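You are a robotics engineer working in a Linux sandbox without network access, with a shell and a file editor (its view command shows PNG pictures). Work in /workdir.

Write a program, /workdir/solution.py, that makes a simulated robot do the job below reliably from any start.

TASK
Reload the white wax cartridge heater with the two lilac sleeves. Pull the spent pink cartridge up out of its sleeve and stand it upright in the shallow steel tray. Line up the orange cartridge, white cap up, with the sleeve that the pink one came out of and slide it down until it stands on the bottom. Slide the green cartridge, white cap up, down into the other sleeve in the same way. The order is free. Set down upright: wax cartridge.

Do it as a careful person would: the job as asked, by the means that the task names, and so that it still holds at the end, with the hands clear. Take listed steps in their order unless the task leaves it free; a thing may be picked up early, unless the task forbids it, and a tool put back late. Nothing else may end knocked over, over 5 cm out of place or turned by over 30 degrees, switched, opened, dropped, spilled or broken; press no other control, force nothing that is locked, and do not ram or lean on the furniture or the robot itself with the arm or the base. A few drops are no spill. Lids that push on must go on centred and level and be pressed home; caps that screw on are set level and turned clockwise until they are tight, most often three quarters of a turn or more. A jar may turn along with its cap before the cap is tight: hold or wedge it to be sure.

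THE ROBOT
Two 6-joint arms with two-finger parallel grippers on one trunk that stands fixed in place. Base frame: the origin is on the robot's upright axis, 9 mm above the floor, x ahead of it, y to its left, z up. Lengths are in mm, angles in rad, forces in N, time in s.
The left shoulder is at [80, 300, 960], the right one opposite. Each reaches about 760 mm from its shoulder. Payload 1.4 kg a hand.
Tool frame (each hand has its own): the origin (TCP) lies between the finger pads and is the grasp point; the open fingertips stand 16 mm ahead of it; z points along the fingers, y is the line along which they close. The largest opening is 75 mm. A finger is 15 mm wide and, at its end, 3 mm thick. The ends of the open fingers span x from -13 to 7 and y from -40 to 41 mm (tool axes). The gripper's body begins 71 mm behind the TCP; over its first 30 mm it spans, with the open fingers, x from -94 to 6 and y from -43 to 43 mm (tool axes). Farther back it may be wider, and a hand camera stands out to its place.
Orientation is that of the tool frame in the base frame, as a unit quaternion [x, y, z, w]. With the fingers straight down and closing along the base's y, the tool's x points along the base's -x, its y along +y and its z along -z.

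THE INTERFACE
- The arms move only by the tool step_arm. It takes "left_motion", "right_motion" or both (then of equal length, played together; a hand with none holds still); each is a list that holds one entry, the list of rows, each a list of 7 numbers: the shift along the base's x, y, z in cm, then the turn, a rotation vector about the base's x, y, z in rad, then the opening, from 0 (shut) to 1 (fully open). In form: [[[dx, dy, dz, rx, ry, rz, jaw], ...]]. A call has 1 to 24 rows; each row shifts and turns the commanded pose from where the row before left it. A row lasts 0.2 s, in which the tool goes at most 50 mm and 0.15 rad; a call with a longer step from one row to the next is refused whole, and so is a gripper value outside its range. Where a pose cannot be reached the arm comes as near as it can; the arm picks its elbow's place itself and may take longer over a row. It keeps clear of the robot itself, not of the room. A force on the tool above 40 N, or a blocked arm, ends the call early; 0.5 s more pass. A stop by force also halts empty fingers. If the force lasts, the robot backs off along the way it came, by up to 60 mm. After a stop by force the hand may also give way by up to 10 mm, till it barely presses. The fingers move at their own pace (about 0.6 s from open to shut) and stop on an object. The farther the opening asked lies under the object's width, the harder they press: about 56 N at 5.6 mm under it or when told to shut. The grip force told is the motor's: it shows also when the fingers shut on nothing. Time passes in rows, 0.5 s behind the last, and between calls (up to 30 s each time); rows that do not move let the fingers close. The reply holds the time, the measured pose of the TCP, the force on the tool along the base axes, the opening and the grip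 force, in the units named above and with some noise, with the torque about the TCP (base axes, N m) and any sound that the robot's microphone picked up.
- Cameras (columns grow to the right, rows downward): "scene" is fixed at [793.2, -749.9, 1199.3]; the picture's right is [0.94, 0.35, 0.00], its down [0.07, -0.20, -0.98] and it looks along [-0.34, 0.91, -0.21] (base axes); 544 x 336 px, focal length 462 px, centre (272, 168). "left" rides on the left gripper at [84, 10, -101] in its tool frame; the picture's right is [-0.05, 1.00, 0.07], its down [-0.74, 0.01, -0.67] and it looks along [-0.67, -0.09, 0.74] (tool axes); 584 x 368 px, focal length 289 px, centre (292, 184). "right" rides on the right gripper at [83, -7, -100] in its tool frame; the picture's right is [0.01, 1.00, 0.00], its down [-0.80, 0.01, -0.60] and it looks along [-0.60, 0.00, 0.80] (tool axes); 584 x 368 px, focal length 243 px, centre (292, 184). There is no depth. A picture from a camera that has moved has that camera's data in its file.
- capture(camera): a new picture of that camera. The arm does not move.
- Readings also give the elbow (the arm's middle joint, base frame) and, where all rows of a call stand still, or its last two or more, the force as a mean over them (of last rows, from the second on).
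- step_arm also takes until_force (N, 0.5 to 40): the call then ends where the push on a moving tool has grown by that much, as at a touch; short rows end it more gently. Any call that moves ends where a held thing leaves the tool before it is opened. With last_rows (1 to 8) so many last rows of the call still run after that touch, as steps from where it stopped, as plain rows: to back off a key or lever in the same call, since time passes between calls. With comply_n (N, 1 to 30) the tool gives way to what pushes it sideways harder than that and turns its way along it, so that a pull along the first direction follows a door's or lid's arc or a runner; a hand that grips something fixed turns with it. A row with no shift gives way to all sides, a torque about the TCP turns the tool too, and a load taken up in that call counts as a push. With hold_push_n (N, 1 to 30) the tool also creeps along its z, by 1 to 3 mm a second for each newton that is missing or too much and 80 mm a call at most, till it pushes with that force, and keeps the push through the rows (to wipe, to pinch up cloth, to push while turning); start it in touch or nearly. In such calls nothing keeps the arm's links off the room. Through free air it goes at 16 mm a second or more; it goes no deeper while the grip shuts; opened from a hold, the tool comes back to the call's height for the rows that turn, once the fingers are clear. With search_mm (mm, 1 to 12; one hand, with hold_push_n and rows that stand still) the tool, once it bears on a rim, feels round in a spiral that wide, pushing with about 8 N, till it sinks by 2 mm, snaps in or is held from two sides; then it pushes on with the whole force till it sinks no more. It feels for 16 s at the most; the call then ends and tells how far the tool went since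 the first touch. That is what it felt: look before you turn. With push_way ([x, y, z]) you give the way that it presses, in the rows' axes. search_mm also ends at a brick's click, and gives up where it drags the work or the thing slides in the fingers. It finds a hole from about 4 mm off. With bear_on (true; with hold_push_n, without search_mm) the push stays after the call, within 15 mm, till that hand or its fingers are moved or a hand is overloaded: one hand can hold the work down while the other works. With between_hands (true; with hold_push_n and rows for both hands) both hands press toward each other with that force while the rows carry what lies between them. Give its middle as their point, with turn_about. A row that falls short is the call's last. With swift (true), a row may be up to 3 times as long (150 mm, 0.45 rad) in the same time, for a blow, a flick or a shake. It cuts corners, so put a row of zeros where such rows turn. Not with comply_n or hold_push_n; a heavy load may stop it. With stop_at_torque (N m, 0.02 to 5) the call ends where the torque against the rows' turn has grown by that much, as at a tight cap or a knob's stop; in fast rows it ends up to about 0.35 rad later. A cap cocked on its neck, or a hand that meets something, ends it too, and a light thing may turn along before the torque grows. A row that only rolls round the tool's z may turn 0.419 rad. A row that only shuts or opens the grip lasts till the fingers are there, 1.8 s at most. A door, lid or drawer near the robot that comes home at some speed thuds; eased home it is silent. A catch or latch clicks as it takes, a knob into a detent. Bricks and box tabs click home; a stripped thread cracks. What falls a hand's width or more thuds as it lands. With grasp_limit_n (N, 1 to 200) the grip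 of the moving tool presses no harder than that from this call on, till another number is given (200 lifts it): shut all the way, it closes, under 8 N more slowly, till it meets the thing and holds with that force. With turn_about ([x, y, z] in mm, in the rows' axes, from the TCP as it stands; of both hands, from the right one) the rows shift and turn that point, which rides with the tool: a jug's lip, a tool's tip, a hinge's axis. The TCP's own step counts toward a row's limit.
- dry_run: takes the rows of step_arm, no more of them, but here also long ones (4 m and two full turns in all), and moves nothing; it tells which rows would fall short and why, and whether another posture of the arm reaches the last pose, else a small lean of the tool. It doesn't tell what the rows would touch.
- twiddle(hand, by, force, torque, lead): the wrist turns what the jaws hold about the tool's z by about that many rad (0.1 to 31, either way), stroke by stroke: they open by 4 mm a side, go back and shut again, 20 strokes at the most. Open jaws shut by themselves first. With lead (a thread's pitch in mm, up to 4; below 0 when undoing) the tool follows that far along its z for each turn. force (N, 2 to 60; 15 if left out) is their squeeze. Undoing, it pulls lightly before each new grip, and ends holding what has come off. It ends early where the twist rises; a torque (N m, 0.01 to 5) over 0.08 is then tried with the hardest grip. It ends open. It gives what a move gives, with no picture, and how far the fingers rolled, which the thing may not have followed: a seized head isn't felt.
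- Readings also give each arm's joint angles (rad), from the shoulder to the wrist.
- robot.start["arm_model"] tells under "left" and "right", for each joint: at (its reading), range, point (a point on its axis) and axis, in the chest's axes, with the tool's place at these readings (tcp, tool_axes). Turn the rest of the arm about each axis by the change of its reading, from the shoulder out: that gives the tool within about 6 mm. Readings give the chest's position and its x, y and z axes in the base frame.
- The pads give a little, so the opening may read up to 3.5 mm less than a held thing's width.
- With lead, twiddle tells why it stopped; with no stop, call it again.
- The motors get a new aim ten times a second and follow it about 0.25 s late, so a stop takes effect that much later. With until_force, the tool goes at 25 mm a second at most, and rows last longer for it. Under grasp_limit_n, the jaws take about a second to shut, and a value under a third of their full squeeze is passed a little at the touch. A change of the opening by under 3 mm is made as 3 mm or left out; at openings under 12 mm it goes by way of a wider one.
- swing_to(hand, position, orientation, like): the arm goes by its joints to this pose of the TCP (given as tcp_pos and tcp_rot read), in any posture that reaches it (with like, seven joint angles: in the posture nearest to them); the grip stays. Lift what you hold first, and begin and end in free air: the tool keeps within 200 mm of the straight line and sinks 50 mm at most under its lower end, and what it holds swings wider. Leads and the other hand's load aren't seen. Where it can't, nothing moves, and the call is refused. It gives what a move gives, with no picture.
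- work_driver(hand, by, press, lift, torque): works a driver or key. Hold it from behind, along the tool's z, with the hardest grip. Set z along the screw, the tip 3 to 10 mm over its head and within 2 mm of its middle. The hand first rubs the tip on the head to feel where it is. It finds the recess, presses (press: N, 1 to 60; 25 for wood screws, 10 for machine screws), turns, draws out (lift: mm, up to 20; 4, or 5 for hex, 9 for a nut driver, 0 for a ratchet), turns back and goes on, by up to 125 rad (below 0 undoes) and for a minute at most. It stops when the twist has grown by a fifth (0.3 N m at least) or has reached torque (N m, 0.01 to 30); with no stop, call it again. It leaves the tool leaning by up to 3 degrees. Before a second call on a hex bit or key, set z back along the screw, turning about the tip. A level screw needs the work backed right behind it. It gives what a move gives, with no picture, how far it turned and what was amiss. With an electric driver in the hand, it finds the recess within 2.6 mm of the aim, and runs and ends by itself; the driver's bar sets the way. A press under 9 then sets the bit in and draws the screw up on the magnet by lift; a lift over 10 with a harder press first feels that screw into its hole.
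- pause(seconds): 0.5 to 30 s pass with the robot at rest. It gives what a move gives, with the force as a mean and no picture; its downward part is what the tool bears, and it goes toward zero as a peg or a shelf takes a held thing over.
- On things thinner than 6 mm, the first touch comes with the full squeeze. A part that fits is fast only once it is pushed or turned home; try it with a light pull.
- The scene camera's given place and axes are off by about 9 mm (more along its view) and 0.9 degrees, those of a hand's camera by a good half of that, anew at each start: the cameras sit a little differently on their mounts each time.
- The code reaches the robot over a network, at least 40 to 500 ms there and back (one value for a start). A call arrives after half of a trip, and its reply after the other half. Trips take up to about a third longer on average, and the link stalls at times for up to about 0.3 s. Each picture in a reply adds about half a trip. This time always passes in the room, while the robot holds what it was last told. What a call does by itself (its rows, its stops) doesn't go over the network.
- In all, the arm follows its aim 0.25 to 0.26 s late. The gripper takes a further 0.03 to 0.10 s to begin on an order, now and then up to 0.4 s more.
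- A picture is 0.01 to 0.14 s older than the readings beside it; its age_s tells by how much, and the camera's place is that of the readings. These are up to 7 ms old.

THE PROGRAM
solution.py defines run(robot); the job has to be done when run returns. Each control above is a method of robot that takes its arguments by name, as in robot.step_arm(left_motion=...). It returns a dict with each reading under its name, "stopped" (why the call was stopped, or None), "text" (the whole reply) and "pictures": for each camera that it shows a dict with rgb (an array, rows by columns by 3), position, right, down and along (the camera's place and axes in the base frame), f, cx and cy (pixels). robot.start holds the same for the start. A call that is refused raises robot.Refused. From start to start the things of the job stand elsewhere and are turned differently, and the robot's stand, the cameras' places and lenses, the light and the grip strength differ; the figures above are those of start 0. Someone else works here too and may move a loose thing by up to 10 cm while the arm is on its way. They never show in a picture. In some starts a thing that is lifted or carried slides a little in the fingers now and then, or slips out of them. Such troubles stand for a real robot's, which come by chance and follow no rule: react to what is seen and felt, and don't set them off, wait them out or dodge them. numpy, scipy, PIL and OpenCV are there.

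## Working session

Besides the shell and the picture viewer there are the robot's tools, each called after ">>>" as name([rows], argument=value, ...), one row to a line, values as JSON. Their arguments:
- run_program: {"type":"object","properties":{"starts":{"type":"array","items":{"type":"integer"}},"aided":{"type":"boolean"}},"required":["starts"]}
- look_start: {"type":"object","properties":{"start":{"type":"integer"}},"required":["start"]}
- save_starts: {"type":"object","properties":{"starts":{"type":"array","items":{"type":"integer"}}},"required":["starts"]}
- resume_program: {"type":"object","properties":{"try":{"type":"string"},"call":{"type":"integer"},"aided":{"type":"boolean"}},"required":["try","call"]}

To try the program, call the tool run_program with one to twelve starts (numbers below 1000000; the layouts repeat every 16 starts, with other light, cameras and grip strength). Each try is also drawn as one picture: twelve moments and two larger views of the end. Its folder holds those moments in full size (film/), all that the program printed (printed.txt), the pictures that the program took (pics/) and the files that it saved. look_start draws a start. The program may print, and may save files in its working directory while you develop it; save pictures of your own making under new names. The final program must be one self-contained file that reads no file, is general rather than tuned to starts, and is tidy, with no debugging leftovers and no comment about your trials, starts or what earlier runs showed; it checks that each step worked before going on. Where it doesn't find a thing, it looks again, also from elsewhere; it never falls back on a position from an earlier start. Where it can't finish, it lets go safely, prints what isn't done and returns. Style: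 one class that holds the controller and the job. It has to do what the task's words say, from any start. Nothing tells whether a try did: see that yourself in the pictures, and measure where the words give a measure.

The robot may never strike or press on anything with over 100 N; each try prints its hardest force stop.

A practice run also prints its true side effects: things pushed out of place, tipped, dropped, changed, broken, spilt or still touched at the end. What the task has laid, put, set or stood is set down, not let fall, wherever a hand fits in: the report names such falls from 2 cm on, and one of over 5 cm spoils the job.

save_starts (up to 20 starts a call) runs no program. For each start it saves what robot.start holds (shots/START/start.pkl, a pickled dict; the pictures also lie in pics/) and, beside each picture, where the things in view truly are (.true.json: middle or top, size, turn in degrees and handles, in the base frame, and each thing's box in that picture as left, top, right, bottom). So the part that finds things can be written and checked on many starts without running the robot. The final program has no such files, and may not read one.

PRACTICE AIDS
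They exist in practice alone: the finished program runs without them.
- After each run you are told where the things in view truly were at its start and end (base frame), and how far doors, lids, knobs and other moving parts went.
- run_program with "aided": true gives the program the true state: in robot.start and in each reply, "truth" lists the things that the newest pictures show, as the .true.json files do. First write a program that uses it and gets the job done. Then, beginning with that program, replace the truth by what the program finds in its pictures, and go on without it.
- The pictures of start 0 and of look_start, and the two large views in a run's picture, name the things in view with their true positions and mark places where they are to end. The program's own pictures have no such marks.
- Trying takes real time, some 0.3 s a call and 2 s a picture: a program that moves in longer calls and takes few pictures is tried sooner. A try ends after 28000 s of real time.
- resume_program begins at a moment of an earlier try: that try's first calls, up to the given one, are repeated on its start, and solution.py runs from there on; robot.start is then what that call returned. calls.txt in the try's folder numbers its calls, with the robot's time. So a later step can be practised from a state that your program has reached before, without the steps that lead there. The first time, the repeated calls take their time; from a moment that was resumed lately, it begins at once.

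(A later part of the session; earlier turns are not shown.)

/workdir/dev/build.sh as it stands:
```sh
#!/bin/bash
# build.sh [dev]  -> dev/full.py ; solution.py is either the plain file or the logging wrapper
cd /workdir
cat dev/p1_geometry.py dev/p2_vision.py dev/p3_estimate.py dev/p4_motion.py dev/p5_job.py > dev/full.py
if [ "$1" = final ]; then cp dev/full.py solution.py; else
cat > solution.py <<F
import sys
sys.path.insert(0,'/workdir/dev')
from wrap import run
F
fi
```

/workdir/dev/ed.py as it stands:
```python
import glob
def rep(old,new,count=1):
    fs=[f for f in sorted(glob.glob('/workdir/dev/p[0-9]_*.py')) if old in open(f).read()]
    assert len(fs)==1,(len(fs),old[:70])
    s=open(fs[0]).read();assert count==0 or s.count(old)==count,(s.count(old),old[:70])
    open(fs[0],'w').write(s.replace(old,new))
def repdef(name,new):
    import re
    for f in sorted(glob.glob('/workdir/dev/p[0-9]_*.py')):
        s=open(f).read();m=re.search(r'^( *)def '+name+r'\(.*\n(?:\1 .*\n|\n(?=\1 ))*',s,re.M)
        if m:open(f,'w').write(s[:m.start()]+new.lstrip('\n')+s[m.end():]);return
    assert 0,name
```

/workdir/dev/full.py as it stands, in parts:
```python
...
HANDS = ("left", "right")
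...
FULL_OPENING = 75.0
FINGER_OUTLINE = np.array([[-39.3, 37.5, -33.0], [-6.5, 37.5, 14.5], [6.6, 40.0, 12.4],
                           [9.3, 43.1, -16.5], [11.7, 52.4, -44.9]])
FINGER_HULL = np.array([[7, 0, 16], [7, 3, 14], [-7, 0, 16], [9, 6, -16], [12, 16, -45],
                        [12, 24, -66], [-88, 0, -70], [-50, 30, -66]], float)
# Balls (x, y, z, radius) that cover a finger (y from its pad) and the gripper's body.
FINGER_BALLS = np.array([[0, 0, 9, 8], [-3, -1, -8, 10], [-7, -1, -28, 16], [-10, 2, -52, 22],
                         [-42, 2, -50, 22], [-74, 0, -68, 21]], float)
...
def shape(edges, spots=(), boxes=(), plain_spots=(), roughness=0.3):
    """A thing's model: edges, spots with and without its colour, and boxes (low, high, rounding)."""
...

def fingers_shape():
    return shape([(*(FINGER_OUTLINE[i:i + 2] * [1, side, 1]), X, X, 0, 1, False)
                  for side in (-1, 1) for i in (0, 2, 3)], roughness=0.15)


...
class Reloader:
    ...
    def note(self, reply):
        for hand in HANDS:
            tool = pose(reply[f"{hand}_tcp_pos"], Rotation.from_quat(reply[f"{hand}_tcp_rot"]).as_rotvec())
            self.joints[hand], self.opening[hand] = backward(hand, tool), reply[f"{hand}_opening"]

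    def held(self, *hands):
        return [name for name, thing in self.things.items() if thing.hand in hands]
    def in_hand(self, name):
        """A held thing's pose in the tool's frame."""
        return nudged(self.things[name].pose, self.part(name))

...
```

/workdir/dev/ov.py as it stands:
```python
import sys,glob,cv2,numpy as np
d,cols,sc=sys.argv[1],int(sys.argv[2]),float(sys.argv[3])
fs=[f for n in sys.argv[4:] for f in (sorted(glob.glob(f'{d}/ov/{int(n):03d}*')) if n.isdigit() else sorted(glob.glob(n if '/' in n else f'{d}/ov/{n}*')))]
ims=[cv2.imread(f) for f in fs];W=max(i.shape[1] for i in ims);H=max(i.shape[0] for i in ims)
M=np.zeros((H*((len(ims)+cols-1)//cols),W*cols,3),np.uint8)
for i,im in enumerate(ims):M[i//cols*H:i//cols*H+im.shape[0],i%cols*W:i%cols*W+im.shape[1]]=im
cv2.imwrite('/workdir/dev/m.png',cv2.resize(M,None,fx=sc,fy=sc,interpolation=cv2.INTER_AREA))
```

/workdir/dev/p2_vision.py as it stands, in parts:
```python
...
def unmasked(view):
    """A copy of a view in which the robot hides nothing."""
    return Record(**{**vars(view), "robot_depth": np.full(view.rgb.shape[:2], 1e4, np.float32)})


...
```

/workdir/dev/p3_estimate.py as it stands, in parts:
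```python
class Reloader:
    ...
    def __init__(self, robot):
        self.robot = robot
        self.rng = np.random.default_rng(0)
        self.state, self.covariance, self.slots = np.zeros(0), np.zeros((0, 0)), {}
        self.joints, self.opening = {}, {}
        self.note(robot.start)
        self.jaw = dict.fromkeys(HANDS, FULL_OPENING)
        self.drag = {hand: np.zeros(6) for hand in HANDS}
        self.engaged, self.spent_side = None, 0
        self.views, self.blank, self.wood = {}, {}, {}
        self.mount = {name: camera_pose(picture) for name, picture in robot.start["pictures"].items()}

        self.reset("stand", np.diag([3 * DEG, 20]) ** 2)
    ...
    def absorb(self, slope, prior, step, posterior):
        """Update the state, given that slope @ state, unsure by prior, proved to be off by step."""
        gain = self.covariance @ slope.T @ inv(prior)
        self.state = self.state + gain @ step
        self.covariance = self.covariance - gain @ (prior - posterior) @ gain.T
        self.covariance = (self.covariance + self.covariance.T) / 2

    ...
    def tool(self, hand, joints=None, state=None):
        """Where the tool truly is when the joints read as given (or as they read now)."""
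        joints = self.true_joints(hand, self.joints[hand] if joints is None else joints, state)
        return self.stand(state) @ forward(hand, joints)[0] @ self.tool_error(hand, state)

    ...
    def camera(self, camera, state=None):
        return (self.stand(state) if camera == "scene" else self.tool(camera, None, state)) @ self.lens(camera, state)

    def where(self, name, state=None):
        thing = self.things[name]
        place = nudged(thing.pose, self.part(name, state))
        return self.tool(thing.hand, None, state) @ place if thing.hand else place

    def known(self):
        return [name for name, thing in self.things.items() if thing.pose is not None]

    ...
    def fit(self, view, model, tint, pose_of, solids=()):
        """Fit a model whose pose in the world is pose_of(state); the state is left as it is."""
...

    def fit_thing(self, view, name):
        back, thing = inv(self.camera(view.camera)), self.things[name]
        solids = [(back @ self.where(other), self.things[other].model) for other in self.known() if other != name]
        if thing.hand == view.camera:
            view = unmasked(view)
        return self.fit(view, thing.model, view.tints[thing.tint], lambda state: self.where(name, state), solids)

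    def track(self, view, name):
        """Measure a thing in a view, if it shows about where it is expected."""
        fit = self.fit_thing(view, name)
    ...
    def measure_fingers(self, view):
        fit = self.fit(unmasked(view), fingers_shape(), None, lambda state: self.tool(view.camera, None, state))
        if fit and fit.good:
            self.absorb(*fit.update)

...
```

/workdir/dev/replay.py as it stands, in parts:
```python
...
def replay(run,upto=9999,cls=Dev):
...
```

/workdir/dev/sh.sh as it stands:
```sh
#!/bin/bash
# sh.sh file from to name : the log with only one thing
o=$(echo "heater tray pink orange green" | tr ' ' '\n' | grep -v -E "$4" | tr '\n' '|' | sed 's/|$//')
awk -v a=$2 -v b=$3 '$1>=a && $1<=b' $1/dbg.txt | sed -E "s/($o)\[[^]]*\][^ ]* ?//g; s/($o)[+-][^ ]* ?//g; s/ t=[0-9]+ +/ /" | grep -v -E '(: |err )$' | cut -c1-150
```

View /workdir/dev/m.png

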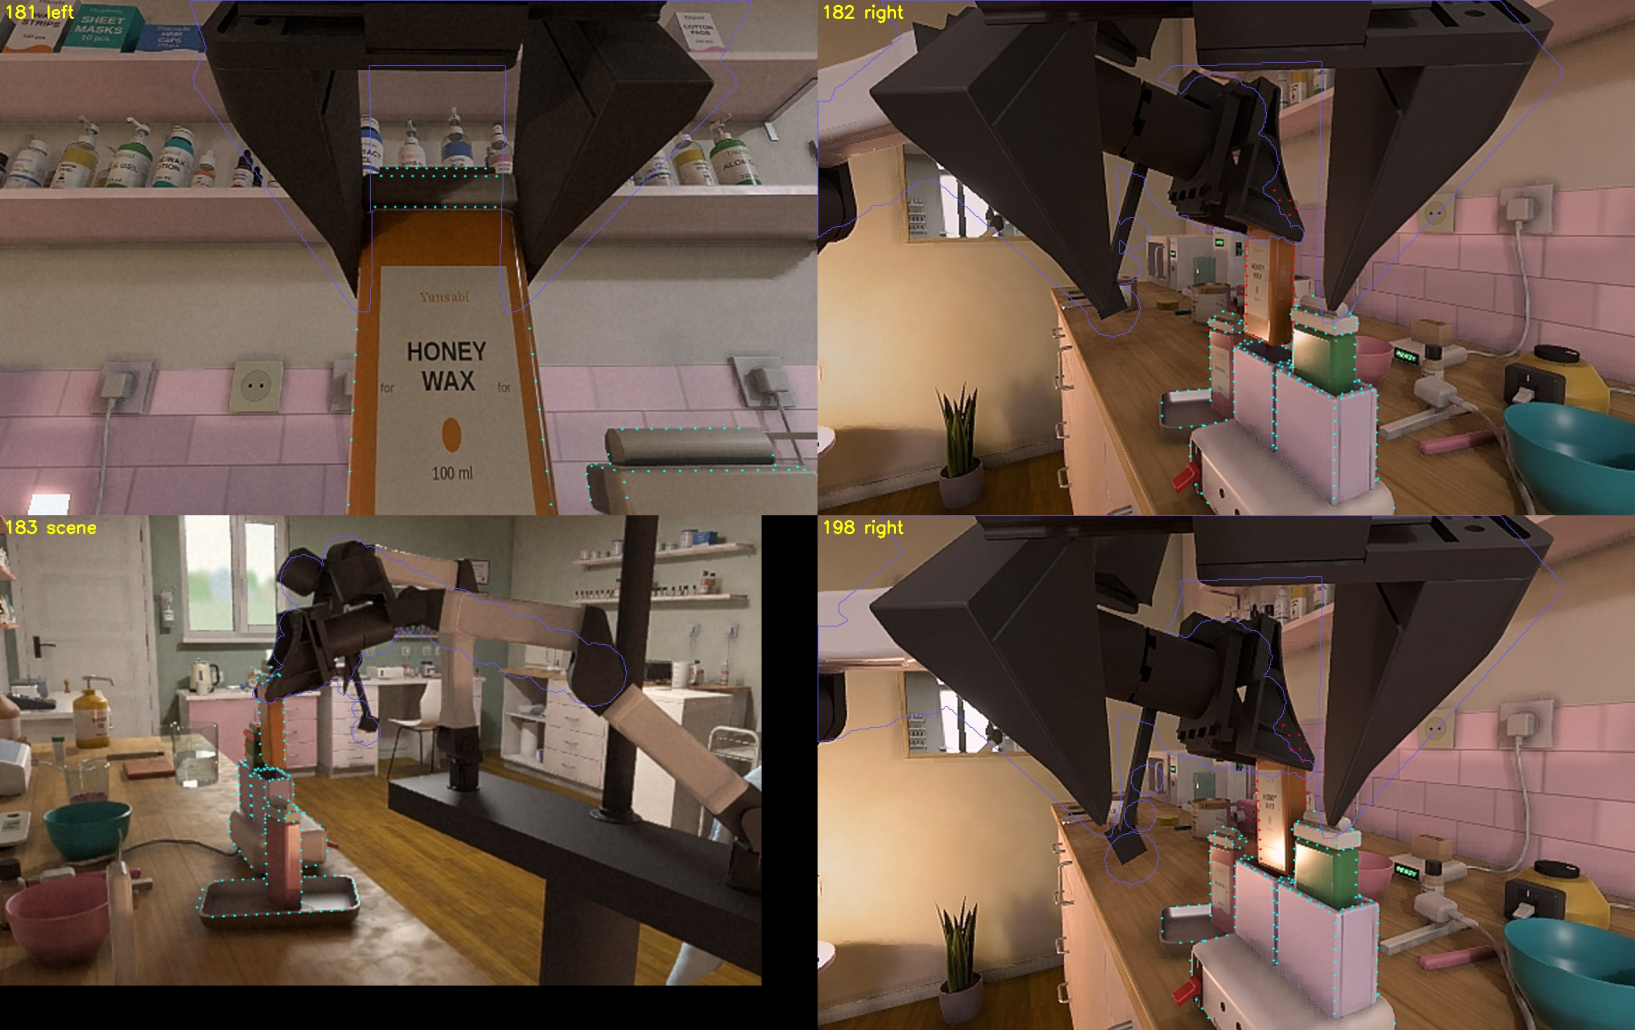

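```bash
cd /workdir/dev && cat replay.py acc.py hov.py; mkdir -p bak && cp p*.py bak/
```

```text
# perception-only replay of a recorded run
import sys,pickle,glob;sys.path.insert(0,'/workdir/dev')
from wrap import *
class Fake:
    Refused=Exception
    def __init__(s,run):s.rec=pickle.load(open(run+'/log.pkl','rb'));s.start=s.rec[0][2];s.i=1
    def capture(s,camera):s.i+=1;return s.rec[s.i-1][2]
    def step_arm(s):s.i+=1;return s.rec[s.i-1][2]
def replay(run,upto=9999,cls=Dev):
    fk=Fake(run);cls.out='/tmp/r/'+run.split('/')[-1];os.makedirs(cls.out,exist_ok=True)
    d=cls(Tape(fk));d.calibrate()
    while fk.i<min(len(fk.rec),upto):
        k,kw,r=fk.rec[fk.i]
        if k=='step_arm':
            h='left' if 'left_motion' in kw else 'right';q=d.joints[h];jaw=kw[h+'_motion'][0][-1][6]
            if jaw>0 and d.held(h):d.loosen(h)
            was=d.jaw[h];d.jaw[h]=jaw*75
            d.note(d.robot.step_arm());d.moved(h,q)
            if jaw==0 and was>0 and d.opening[h]>6:
                n=min((c for c in CARTRIDGES if c in d.known()),key=lambda c:norm(carry(d.where(c),97*Z[None])[0]-d.tool(h)[:3,3]))
                d.expect(n,inv(d.tool(h))@d.where(n),d.loose((3,1,3),(1,3,1)),h)
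            try:d.check_grip(h)
            except Setback:pass
            continue
        cams=[];j=fk.i
        while j<len(fk.rec) and fk.rec[j][0]=='capture' and fk.rec[j][1]['camera'] not in cams:cams.append(fk.rec[j][1]['camera']);j+=1
        if 'scene' in cams and not any(d.held(c) for c in cams[:-1]):
            if d.refresh(*cams):d.map_counter()
        else:d.look(*cams)
    return d
if __name__=='__main__':
    for run in sorted(sum((glob.glob(f'/workdir/runs/{a}') for a in sys.argv[1:]),[])):replay(run)
# accuracy of held things relative to the heater/tray, from dbg files
import sys,re,glob,numpy as np
for d in sorted(sum((glob.glob(a) for a in sys.argv[1:]),[])):
    R=[];miss={};tot={}
    for l in open(d+'/dbg.txt'):
        if ' look ' in l:
            for n,sg in re.findall(r'(\w+)([+-])m',l):
                k=n[0]+('s' if re.search(r'\ds:',l) else 'h');tot[k]=tot.get(k,0)+1;miss[k]=miss.get(k,0)+(sg=='-')
        if ' err ' in l:
            E={m[0]:np.array([*map(float,m[1].split()),float(m[2]),float(m[3])-float(m[4])]) for m in re.findall(r'(\w+)\[([^]]*)\]y(-?\d+)t(\d+)/(\d+)',l)}
            ref=E.get('heater')
            if ref is None:continue
            for n,e in E.items():
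                e=e-np.r_[ref[:4],0];R.append((max(abs(e[:3]).max(),abs(e[3:]).max()),l.split()[0],n[0],e))
    R.sort(key=lambda r:-r[0]);seen=set();o=[]
    for r in R:
        if r[2] not in seen and r[0]>3:seen.add(r[2]);o.append(f'{r[1]}{r[2]}{r[3].astype(int)}'.replace('  ',' '))
    print(d.split('/')[-1],f'n>3:{sum(r[0]>3 for r in R)}/{len(R)}',*o,'| miss',' '.join(f'{k}{miss[k]}/{tot[k]}' for k in sorted(tot) if miss[k]>.15*tot[k]))
# last look at hover over a sleeve, and how the way down went
import sys,re,glob,numpy as np
for d in sorted(sum((glob.glob(f'/workdir/runs/{a}') for a in sys.argv[2:]),[])):
    L=open(d+'/dbg.txt').read().split('\n');R=open('/tmp/r/'+d.split('/')[-1]+'/dbg.txt').read().split('\n') if sys.argv[1]=='r' else L
    for i,l in enumerate(L):
        if 'PLAN' in l:name,hand=l.split()[3:5]
        if re.search(r'LINE_UP [89]\d',l):
            j=i+1
            while not re.search(r' (LINE_UP|TOUCH|SETBACK|LOWER)',L[j]):j+=1
            k=max(k for k in range(i,j) if ' err ' in L[k]);no=L[k].split()[0]
            ls=[x for x in R if x.split()[:1]==[no]];e=[x for x in ls if ' err ' in x][0]
            E={m[0]:(np.array([*map(float,m[1].split()),float(m[2])]),m[3]+'/'+m[4]) for m in re.findall(r'(\w+)\[([^]]*)\]y(-?\d+)t(\d+)/(\d+)',e)}
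            fits=[re.search(r'\d([lrs]):',x).group(1)+(re.findall(name+r'(\S+)',x)or['?'])[0] for x in ls if ' look ' in x]
            print(d.split('/')[-1],no,name[0],hand[0],(E[name][0]-E['heater'][0]).astype(int) if name in E else '',E.get(name,'  ')[1],*fits)
```

```bash
cd /workdir/dev && python hov.py l '007*' '008*' && cat > /tmp/e1.py <<'EOF'
import sys; sys.path.insert(0,'/workdir/dev')
from ed import *
rep('''# Balls (x, y, z, radius) that cover a finger (y from its pad) and the gripper's body.
''','''FINGER_BOXES = np.array([[[-13, 0.5, 2], [7, 4, 16]], [[-24, 0.5, -14], [9, 6, 2]],
                         [[-38, 0.5, -34], [10, 12, -14]], [[-70, 0.5, -68], [12, 22, -34]]])
# Balls (x, y, z, radius) that cover a finger (y from its pad) and the gripper's body.
''')
rep('''def fingers_shape():
    return shape([(*(FINGER_OUTLINE[i:i + 2] * [1, side, 1]), X, X, 0, 1, False)
                  for side in (-1, 1) for i in (0, 2, 3)], roughness=0.15)''','''def fingers_shape(opening):
    shift, mirrors = Y * opening / 2, ([1, 1, 1], [1, -1, 1])
    edges = [(*(FINGER_OUTLINE[i:i + 2] + shift) * mirror, X, X, 0, 1, False) for mirror in mirrors for i in (0, 2, 3)]
    boxes = [(*np.sort((box + shift) * mirror, 0), 0) for mirror in mirrors for box in FINGER_BOXES]
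    return shape(edges, boxes=boxes, roughness=0.15)''')
rep('''FINGER_OUTLINE = np.array([[-39.3, 37.5, -33.0], [-6.5, 37.5, 14.5], [6.6, 40.0, 12.4],
                           [9.3, 43.1, -16.5], [11.7, 52.4, -44.9]])''','''FINGER_OUTLINE = np.array([[-39.3, 0, -33], [-6.5, 0, 14.5], [6.6, 2.5, 12.4], [9.3, 5.6, -16.5], [11.7, 14.9, -44.9]])''')
rep('fingers_shape(), None,','fingers_shape(self.opening[view.camera]), None,')
repdef('fit_thing','''
    def fit_thing(self, view, name):
        back, thing = inv(self.camera(view.camera)), self.things[name]
        solids = [(back @ self.where(other), self.things[other].model) for other in self.known() if other != name]
        solids += [(back @ self.tool(hand), self.fingers[hand]) for hand in HANDS]
        if thing.hand == view.camera:
            view = unmasked(view)
        return self.fit(view, thing.model, view.tints[thing.tint], lambda state: self.where(name, state), solids)
''')
rep('''self.joints, self.opening = {}, {}''','''self.joints, self.opening, self.fingers = {}, {}, {}''')
rep('''reply[f"{hand}_opening"]
''','''reply[f"{hand}_opening"]
            self.fingers[hand] = fingers_shape(self.opening[hand])
''')
EOF
python /tmp/e1.py && ./build.sh && (python replay.py '007*' & python replay.py '008*'; wait) && python hov.py r '007*' '008*' && python acc.py '/workdir/runs/00[78]*' && python acc.py '/tmp/r/00[78]*'
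```

```text
007_start0 72 g r [-2  0  2  0] 1/2 r+m0.76c1.00n71s1 l+m0.72c0.81n23s4 s+m0.80c0.60n27s5
007_start0 146 o r [0 0 0 0] 0/1 r+m0.80c1.00n62s0 l+m0.70c1.00n17s8 s+m0.74c0.61n25s5
007_start0 185 o r [-1  1  1  0] 1/0 r+m0.82c1.00n62s0 l+m0.69c1.00n36s7 s+m0.74c0.78n24s3
007_start1 148 g r [ 2 -1 -1  0] 0/1 r+m0.77c1.00n71s6 l+m0.67c1.00n24s2 s-m0.62c0.00n16s5
007_start1 231 o r [ 0 -1  0  0] 0/2 r+m0.75c1.00n69s0 l+m0.73c1.00n23s8 s+m0.78c1.00n18s2
007_start5 119 g r [0 1 0 0] 0/0 r+m0.75c0.88n70s0 l+m0.77c0.96n24s1 s+m0.80c0.86n32s3
007_start5 227 o r [ 1 -1  1  0] 0/0 r+m0.83c1.00n68s0 l? s+m0.81c1.00n26s3
008_start2 132 g r [ 0 -1  0 -1] 0/1 r+m0.73c1.00n69s0 l+m0.75c0.88n29s1 s+m0.72c0.99n20s0
008_start2 183 o l [1 3 0 0] 0/2 l+m0.75c1.00n67s4 r-m0.59c0.60n26s8 s+m0.81c0.78n21s6
008_start2 223 o l [ 1  2 -1 -2] 1/3 l+m0.80c1.00n65s1 r-m0.52c0.51n27s3 s+m0.81c0.84n22s11
008_start3 93 g r [1 0 0 0] 0/2 r+m0.76c1.00n68s6 l+m0.73c1.00n27s3 s+m0.76c0.74n22s1
008_start4 82 g r [ 0 -1  0 -1] 0/0 r+m0.79c1.00n70s1 l+m0.76c1.00n24s1 s+m0.80c0.83n24s0
008_start4 177 o r [ 0 -1  0  0] 0/0 r+m0.80c1.00n66s1 l+m0.83c1.00n18s5 s+m0.73c0.74n18s1
008_start6 78 g r [0 0 0 1] 1/1 r+m0.75c1.00n75s0 l+m0.82c1.00n22s2 s+m0.71c0.77n20s0
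008_start6 180 o r [ 1 -1 -1  2] 1/0 r+m0.75c1.00n72s2 l+m0.76c1.00n12s2 s+m0.73c0.78n25s4
008_start7 78 g r [-1 -1 -1  0] 0/1 r+m0.84c1.00n67s2 l+m0.81c0.98n25s3 s+m0.65c0.60n19s0
008_start7 173 o r [-2  1 -1  0] 1/1 r+m0.80c1.00n64s4 l+m0.65c1.00n15s3 s+m0.73c0.66n22s2
008_start8 78 g r [ 0 -1 -1  0] 0/0 r+m0.81c1.00n69s0 l+m0.73c1.00n25s1 s+m0.77c0.73n26s1
008_start8 167 o r [-1  1 -1  0] 0/0 r+m0.80c1.00n64s5 l+m0.74c1.00n16s6 s+m0.75c0.82n21s1
007_start0 72 g r [-2  0  2  0] 1/2 r+m0.77c1.00n71s1 l+m0.76c0.86n21s2 s+m0.83c0.73n26s4
007_start0 146 o r [0 1 1 0] 0/1 r+m0.80c1.00n62s4 l+m0.68c1.00n14s7 s+m0.77c0.75n20s2
007_start0 185 o r [0 1 0 0] 1/0 r+m0.81c1.00n62s0 l+m0.78c0.98n28s4 s+m0.81c0.82n19s2
007_start1 148 g r [1 0 0 0] 1/1 r+m0.76c1.00n71s5 l+m0.69c1.00n19s2 s+m0.83c0.59n15s0
007_start1 231 o r [ 1 -2 -1  0] 1/2 r+m0.73c1.00n69s1 l+m0.78c1.00n19s3 s+m0.77c1.00n16s2
007_start5 119 g r [0 1 0 0] 0/0 r+m0.77c1.00n70s0 l+m0.78c0.89n22s0 s+m0.86c1.00n32s2
007_start5 227 o r [1 0 1 0] 0/0 r+m0.81c1.00n68s0 l? s+m0.81c1.00n25s2
008_start2 132 g r [ 0 -2 -1 -1] 0/1 r+m0.74c1.00n69s6 l+m0.80c0.92n22s1 s+m0.74c0.98n16s1
008_start2 183 o l [1 2 0 0] 0/2 l+m0.74c1.00n67s1 r-m0.63c0.42n22s5 s+m0.81c0.73n21s5
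008_start2 223 o l [ 1  1 -1 -1] 1/3 l+m0.77c1.00n64s1 r-m0.55c0.33n21s6 s+m0.82c0.89n21s10
008_start3 93 g r [ 0 -1  0  0] 1/2 r+m0.76c1.00n68s5 l+m0.81c1.00n21s0 s+m0.77c0.76n20s1
008_start4 82 g r [ 0 -1  0 -1] 0/0 r+m0.78c1.00n70s1 l+m0.79c1.00n23s1 s+m0.81c0.78n22s1
008_start4 177 o r [0 0 0 0] 0/0 r+m0.81c1.00n66s1 l+m0.90c1.00n14s5 s+m0.72c0.68n17s1
008_start6 78 g r [0 0 0 1] 1/1 r+m0.76c1.00n75s5 l+m0.90c1.00n19s1 s+m0.72c0.75n19s0
008_start6 180 o r [ 0 -1 -1  2] 1/0 r+m0.76c1.00n70s6 l+m0.81c1.00n9s1 s+m0.76c0.77n24s5
008_start7 78 g r [ 0 -2 -1  0] 1/1 r+m0.83c1.00n67s1 l+m0.89c0.96n21s2 s+m0.66c0.60n17s1
008_start7 173 o r [-2  1 -1  0] 1/1 r+m0.80c1.00n64s4 l+m0.65c1.00n12s4 s+m0.74c0.65n22s3
008_start8 78 g r [ 0 -1 -1  0] 0/0 r+m0.81c1.00n69s0 l+m0.78c1.00n20s0 s+m0.82c0.74n22s1
008_start8 167 o r [-1  0 -1  0] 1/0 r+m0.80c1.00n64s5 l+m0.86c1.00n12s4 s+m0.76c0.78n19s2
007_start0 n>3:8/280 7o[ 4 -2 1 1 0] | miss hh13/70
007_start1 n>3:32/342 12g[ 4 2 0 12 0] | miss gh13/63 gs11/26 hs32/32 ps32/32 ts32/32
007_start2 n>3:0/185 | miss gh12/36 hs12/12 ph12/36 ps12/12 ts12/12
007_start5 n>3:8/320 154o[ 2  3 -21 -1  0] 64g[ 1  1 -14  0  1] | miss 
008_start2 n>3:16/359 205o[ 2  1 -10 -2 -1] 265g[ 2 0 1 -5 0] 205p[ 2 4 2 -1 0] 205t[ 4 1 2 -1 0] | miss oh13/63
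008_start3 n>3:7/334 68g[ 1 0 -1 -5 0] 145o[-2 4 0 0 0] | miss 
008_start4 n>3:0/300 | miss 
008_start6 n>3:89/310 7o[ 3 -1 1 7 0] 15p[2 0 1 5 0] 125t[ 5 -2 0 0 0] | miss 
008_start7 n>3:88/320 122o[ -6  2 -17  0  0] 140t[-5 2 -1 0 0] 63g[ 2 -2 0 -4 0] 140p[-4 1 -1 0 0] | miss 
008_start8 n>3:2/305 58g[ 2 -1 0 -6 0] | miss 
007_start0 n>3:10/280 102o[-1 -5 2 -2 0] | miss 
007_start1 n>3:1/342 181o[ 4 1 -1 0 0] | miss 
007_start2 n>3:0/185 | miss 
007_start5 n>3:1/320 217o[ 2 1 4 -1 1] | miss 
008_start2 n>3:13/359 205o[ 2  1 -10 -1 -1] 265g[ 2 0 0 -5 0] 205t[4 0 2 0 0] 233p[ 0 4 0 -1 0] | miss oh12/64
008_start3 n>3:3/334 107g[ 3 1 -1 0 -5] 145o[-2 4 0 0 -1] | miss 
008_start4 n>3:1/300 142o[ 0 1 7 0 -1] | miss 
008_start6 n>3:88/310 196o[ 0 -1 11 2 1] 131t[ 5 -2 0 0 0] 60p[ 4 -1 1 0 0] 70g[-4 -1 0 1 0] | miss 
008_start7 n>3:94/320 122o[ -6  1 -16  0  0] 147p[-5 0 0 0 0] 147t[-5 1 0 0 0] | miss 
008_start8 n>3:3/305 84g[1 0 0 1 5] 157o[-4 0 0 -1 -1] | miss 
```

```bash
cd /workdir/dev && ./sh.sh /tmp/r/008_start7 120 141 orange; ./sh.sh /tmp/r/008_start6 186 200 orange;  ./sh.sh /tmp/r/008_start4 134 144 orange; python ov.py /tmp/r 2 0.7 '/tmp/r/008_start7/ov/121*' '/tmp/r/008_start7/ov/122*' '/tmp/r/008_start6/ov/196*' '/tmp/r/008_start4/ov/142*'
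```

```text
122 look 121l: orange+m0.72c0.83n38s0
122 look 122r: orange+m0.64c0.55n18s2
122 err orange[-4 10 -13]y1t1/1 grip[0.0 -1.9 112.1]
127 look 125l: orange+m0.81c0.78n40s2
127 look 126r: orange+m0.75c0.67n27s1
127 look 127s: orange+m0.78c1.00n24s3
127 err orange[-5 9 2]y1t4/4 grip[-0.0 -2.4 107.2]
132 look 130l: orange+m0.83c0.70n39s1
132 look 131r: orange+m0.77c0.70n26s3
132 look 132s: orange+m0.74c1.00n21s1
132 err orange[-5 9 3]y1t0/0 grip[-0.0 -3.4 107.4]
136 look 134l: orange+m0.82c0.77n39s5
136 look 135r: orange+m0.86c0.97n26s2
136 look 136s: orange+m0.74c1.00n21s4
136 err orange[-6 9 2]y1t1/0 grip[-0.0 -4.1 107.6]
138 look 138l: orange+m0.79c0.78n40s0
138 err orange[-6 10 1]y1t1/0 grip[-0.1 -4.7 107.9]
140 look 140l: orange+m0.83c0.78n39s0
140 err orange[-8 13 1]y1t0/2 grip[0.1 -4.8 108.1]
186 look 186r: orange+m0.75c1.00n60s10
186 err orange[-6 -8 4]y1t0/1 grip[2.0 0.4 100.0]
188 look 188r: orange+m0.75c1.00n61s3
188 err orange[-5 -8 5]y1t1/1 grip[1.5 0.3 97.8]
190 look 190r: orange+m0.75c1.00n59s6
190 err orange[-6 -8 5]y0t0/0 grip[1.4 0.3 97.8]
192 look 192r: orange+m0.74c1.00n59s0
192 err orange[-7 -9 4]y1t0/0 grip[1.0 0.2 98.1]
194 look 194r: orange+m0.74c1.00n57s5
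194 err orange[-6 -9 5]y1t0/0 grip[1.6 0.3 97.6]
196 look 196r: orange+m0.68c0.75n58s3
196 err orange[-8 -9 15]y1t1/0 grip[-1.3 -0.1 87.7]
198 look 198r: orange+m0.74c1.00n55s9
198 err orange[-7 -9 1]y1t0/1 grip[0.5 0.2 100.8]
136 look 134l: orange+m0.81c0.80n51s0
136 look 135r: orange+m0.71c0.86n39s1
136 look 136s: orange+m0.85c0.93n16s1
136 err orange[-3 -1 2]y0t1/0 grip[-0.1 -2.6 99.4]
138 look 138l: orange+m0.80c0.82n51s0
138 err orange[-3 -2 1]y0t2/0 grip[-0.0 -2.5 100.0]
140 look 140l: orange+m0.78c0.80n51s5
140 err orange[-3 -1 1]y-0t2/2 grip[-0.1 -2.6 99.2]
142 look 142l: orange+m0.65c0.67n49s2
142 err orange[-3 -2 10]y-0t1/2 grip[-0.3 -1.8 90.9]
```

View /workdir/dev/m.png

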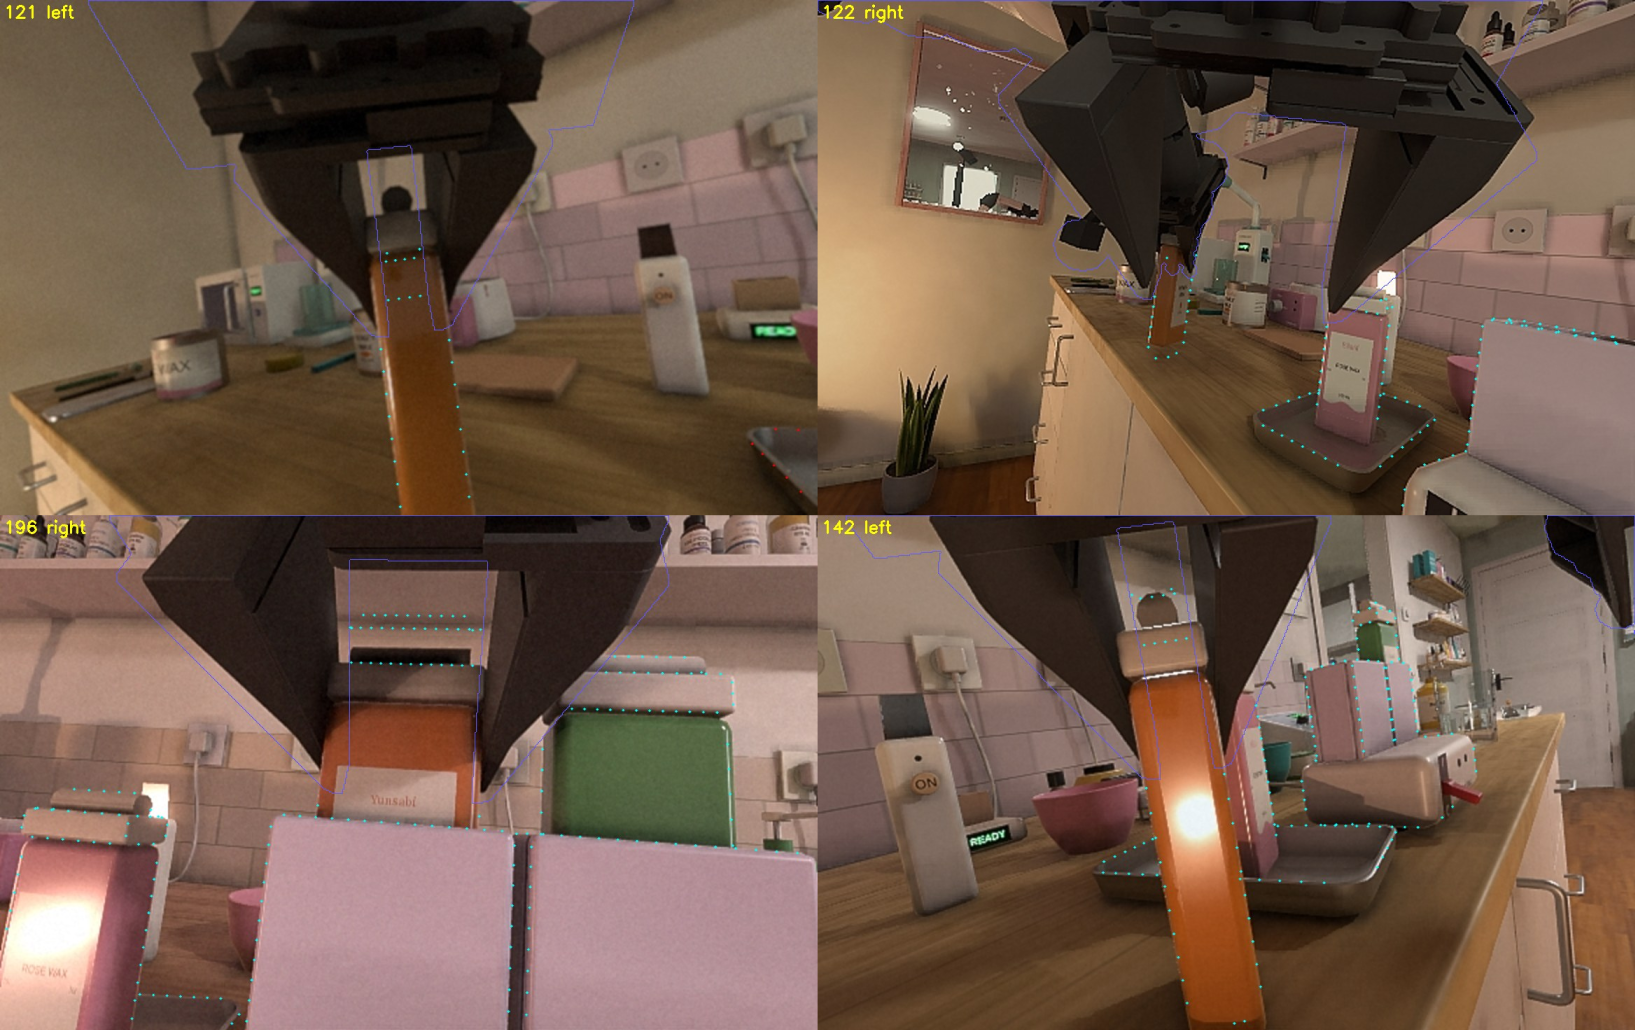

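```bash
cd /workdir/dev && cat tint.py && cat > inh.py <<'EOF'
# scores of the in-hand options at one look: inh.py run call
import sys;from replay import *
run,call=sys.argv[1],int(sys.argv[2])
class D(Dev):
    def fit_thing(s,view,name):
        f=super().fit_thing(view,name)
        if f and len(s.robot.log)-1==call and s.things[name].hand==view.camera:
            g0=inv(s.in_hand(name))[:3,3];st,cv=s.state.copy(),s.covariance.copy();s.absorb(*f.update);G=inv(s.in_hand(name));s.state,s.covariance=st,cv
            print(f1(g0,0),f1(G[:3,3]),f'p{np.degrees(np.arcsin(-G[2,2])):.1f} m{f.match:.2f} c{f.colour:.2f} n{f.count:.0f} s{f.surprise:.0f}')
        return f
D.out='/tmp/x';replay('/workdir/runs/'+run,call+1,D)
EOF
python inh.py 008_start7 121; python tint.py 008_start7:121 008_start7:140 008_start4:142 008_start2:182
```

```text
import sys;sys.path.insert(0,'/workdir/dev')
from replay import *
from data import show
ims=[]
for a in sys.argv[1:]:
    run,upto,*cams=a.split(':');d=replay('/workdir/runs/'+run,int(upto)+1)
    for c,v in d.views.items():
        if cams and c[0] not in cams[0]:continue
        t=v.tints;im=sum(t[k][...,None]*np.array(col) for k,col in dict(orange=(255,140,0),green=(0,255,0),pink=(255,0,120),pale=(0,60,160),wood=(60,50,30)).items())
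        ims+=[x[::-1,::-1] if c!='scene' else x for x in (v.rgb,np.clip(im,0,255).astype(np.uint8))];print(run,c,d.wood[c])
show(ims,4,.7)
[-0 -1 140] [-0.3 2.9 141.4] p36.3 m0.67 c0.43 n36 s3
[-0 -1 133] [-0.1 1.1 137.7] p37.1 m0.65 c0.43 n37 s4
[-0 -1 126] [0.1 -2.4 125.7] p40.0 m0.73 c0.77 n37 s0
[-0 -1 119] [0.0 -1.7 113.4] p38.7 m0.73 c0.83 n37 s4
[-0 -1 112] [-0.0 -2.4 112.4] p40.3 m0.71 c0.83 n38 s0
[-0 -1 105] [0.2 0.7 99.6] p37.0 m0.71 c0.84 n40 s5
[-0 -1 98] [0.1 0.0 98.7] p38.9 m0.69 c0.84 n41 s0
[-0 -1 91] [0.1 -0.7 97.4] p41.0 m0.68 c0.83 n42 s5
[-0 -1 84] [0.2 -1.9 79.7] p39.8 m0.61 c0.74 n45 s3
[-0 -1 112] [-0.0 -2.4 112.5] p40.3 m0.72 c0.83 n38 s0
008_start7 scene [0.26767427 0.27095515]
008_start7 left [0.28047958 0.5152918 ]
008_start7 right [0.2916714  0.48382422]
008_start7 scene [0.26767427 0.27095515]
008_start7 right [0.2916714  0.48382422]
008_start7 left [0.28047958 0.5152918 ]
008_start4 scene [0.3577722  0.45677397]
008_start4 right [0.36721596 0.43999958]
008_start4 left [0.34056512 0.45759323]
008_start2 scene [0.27183178 0.32558972]
008_start2 right [0.36163488 0.46894756]
008_start2 left [0.3021421 0.4804679]
```

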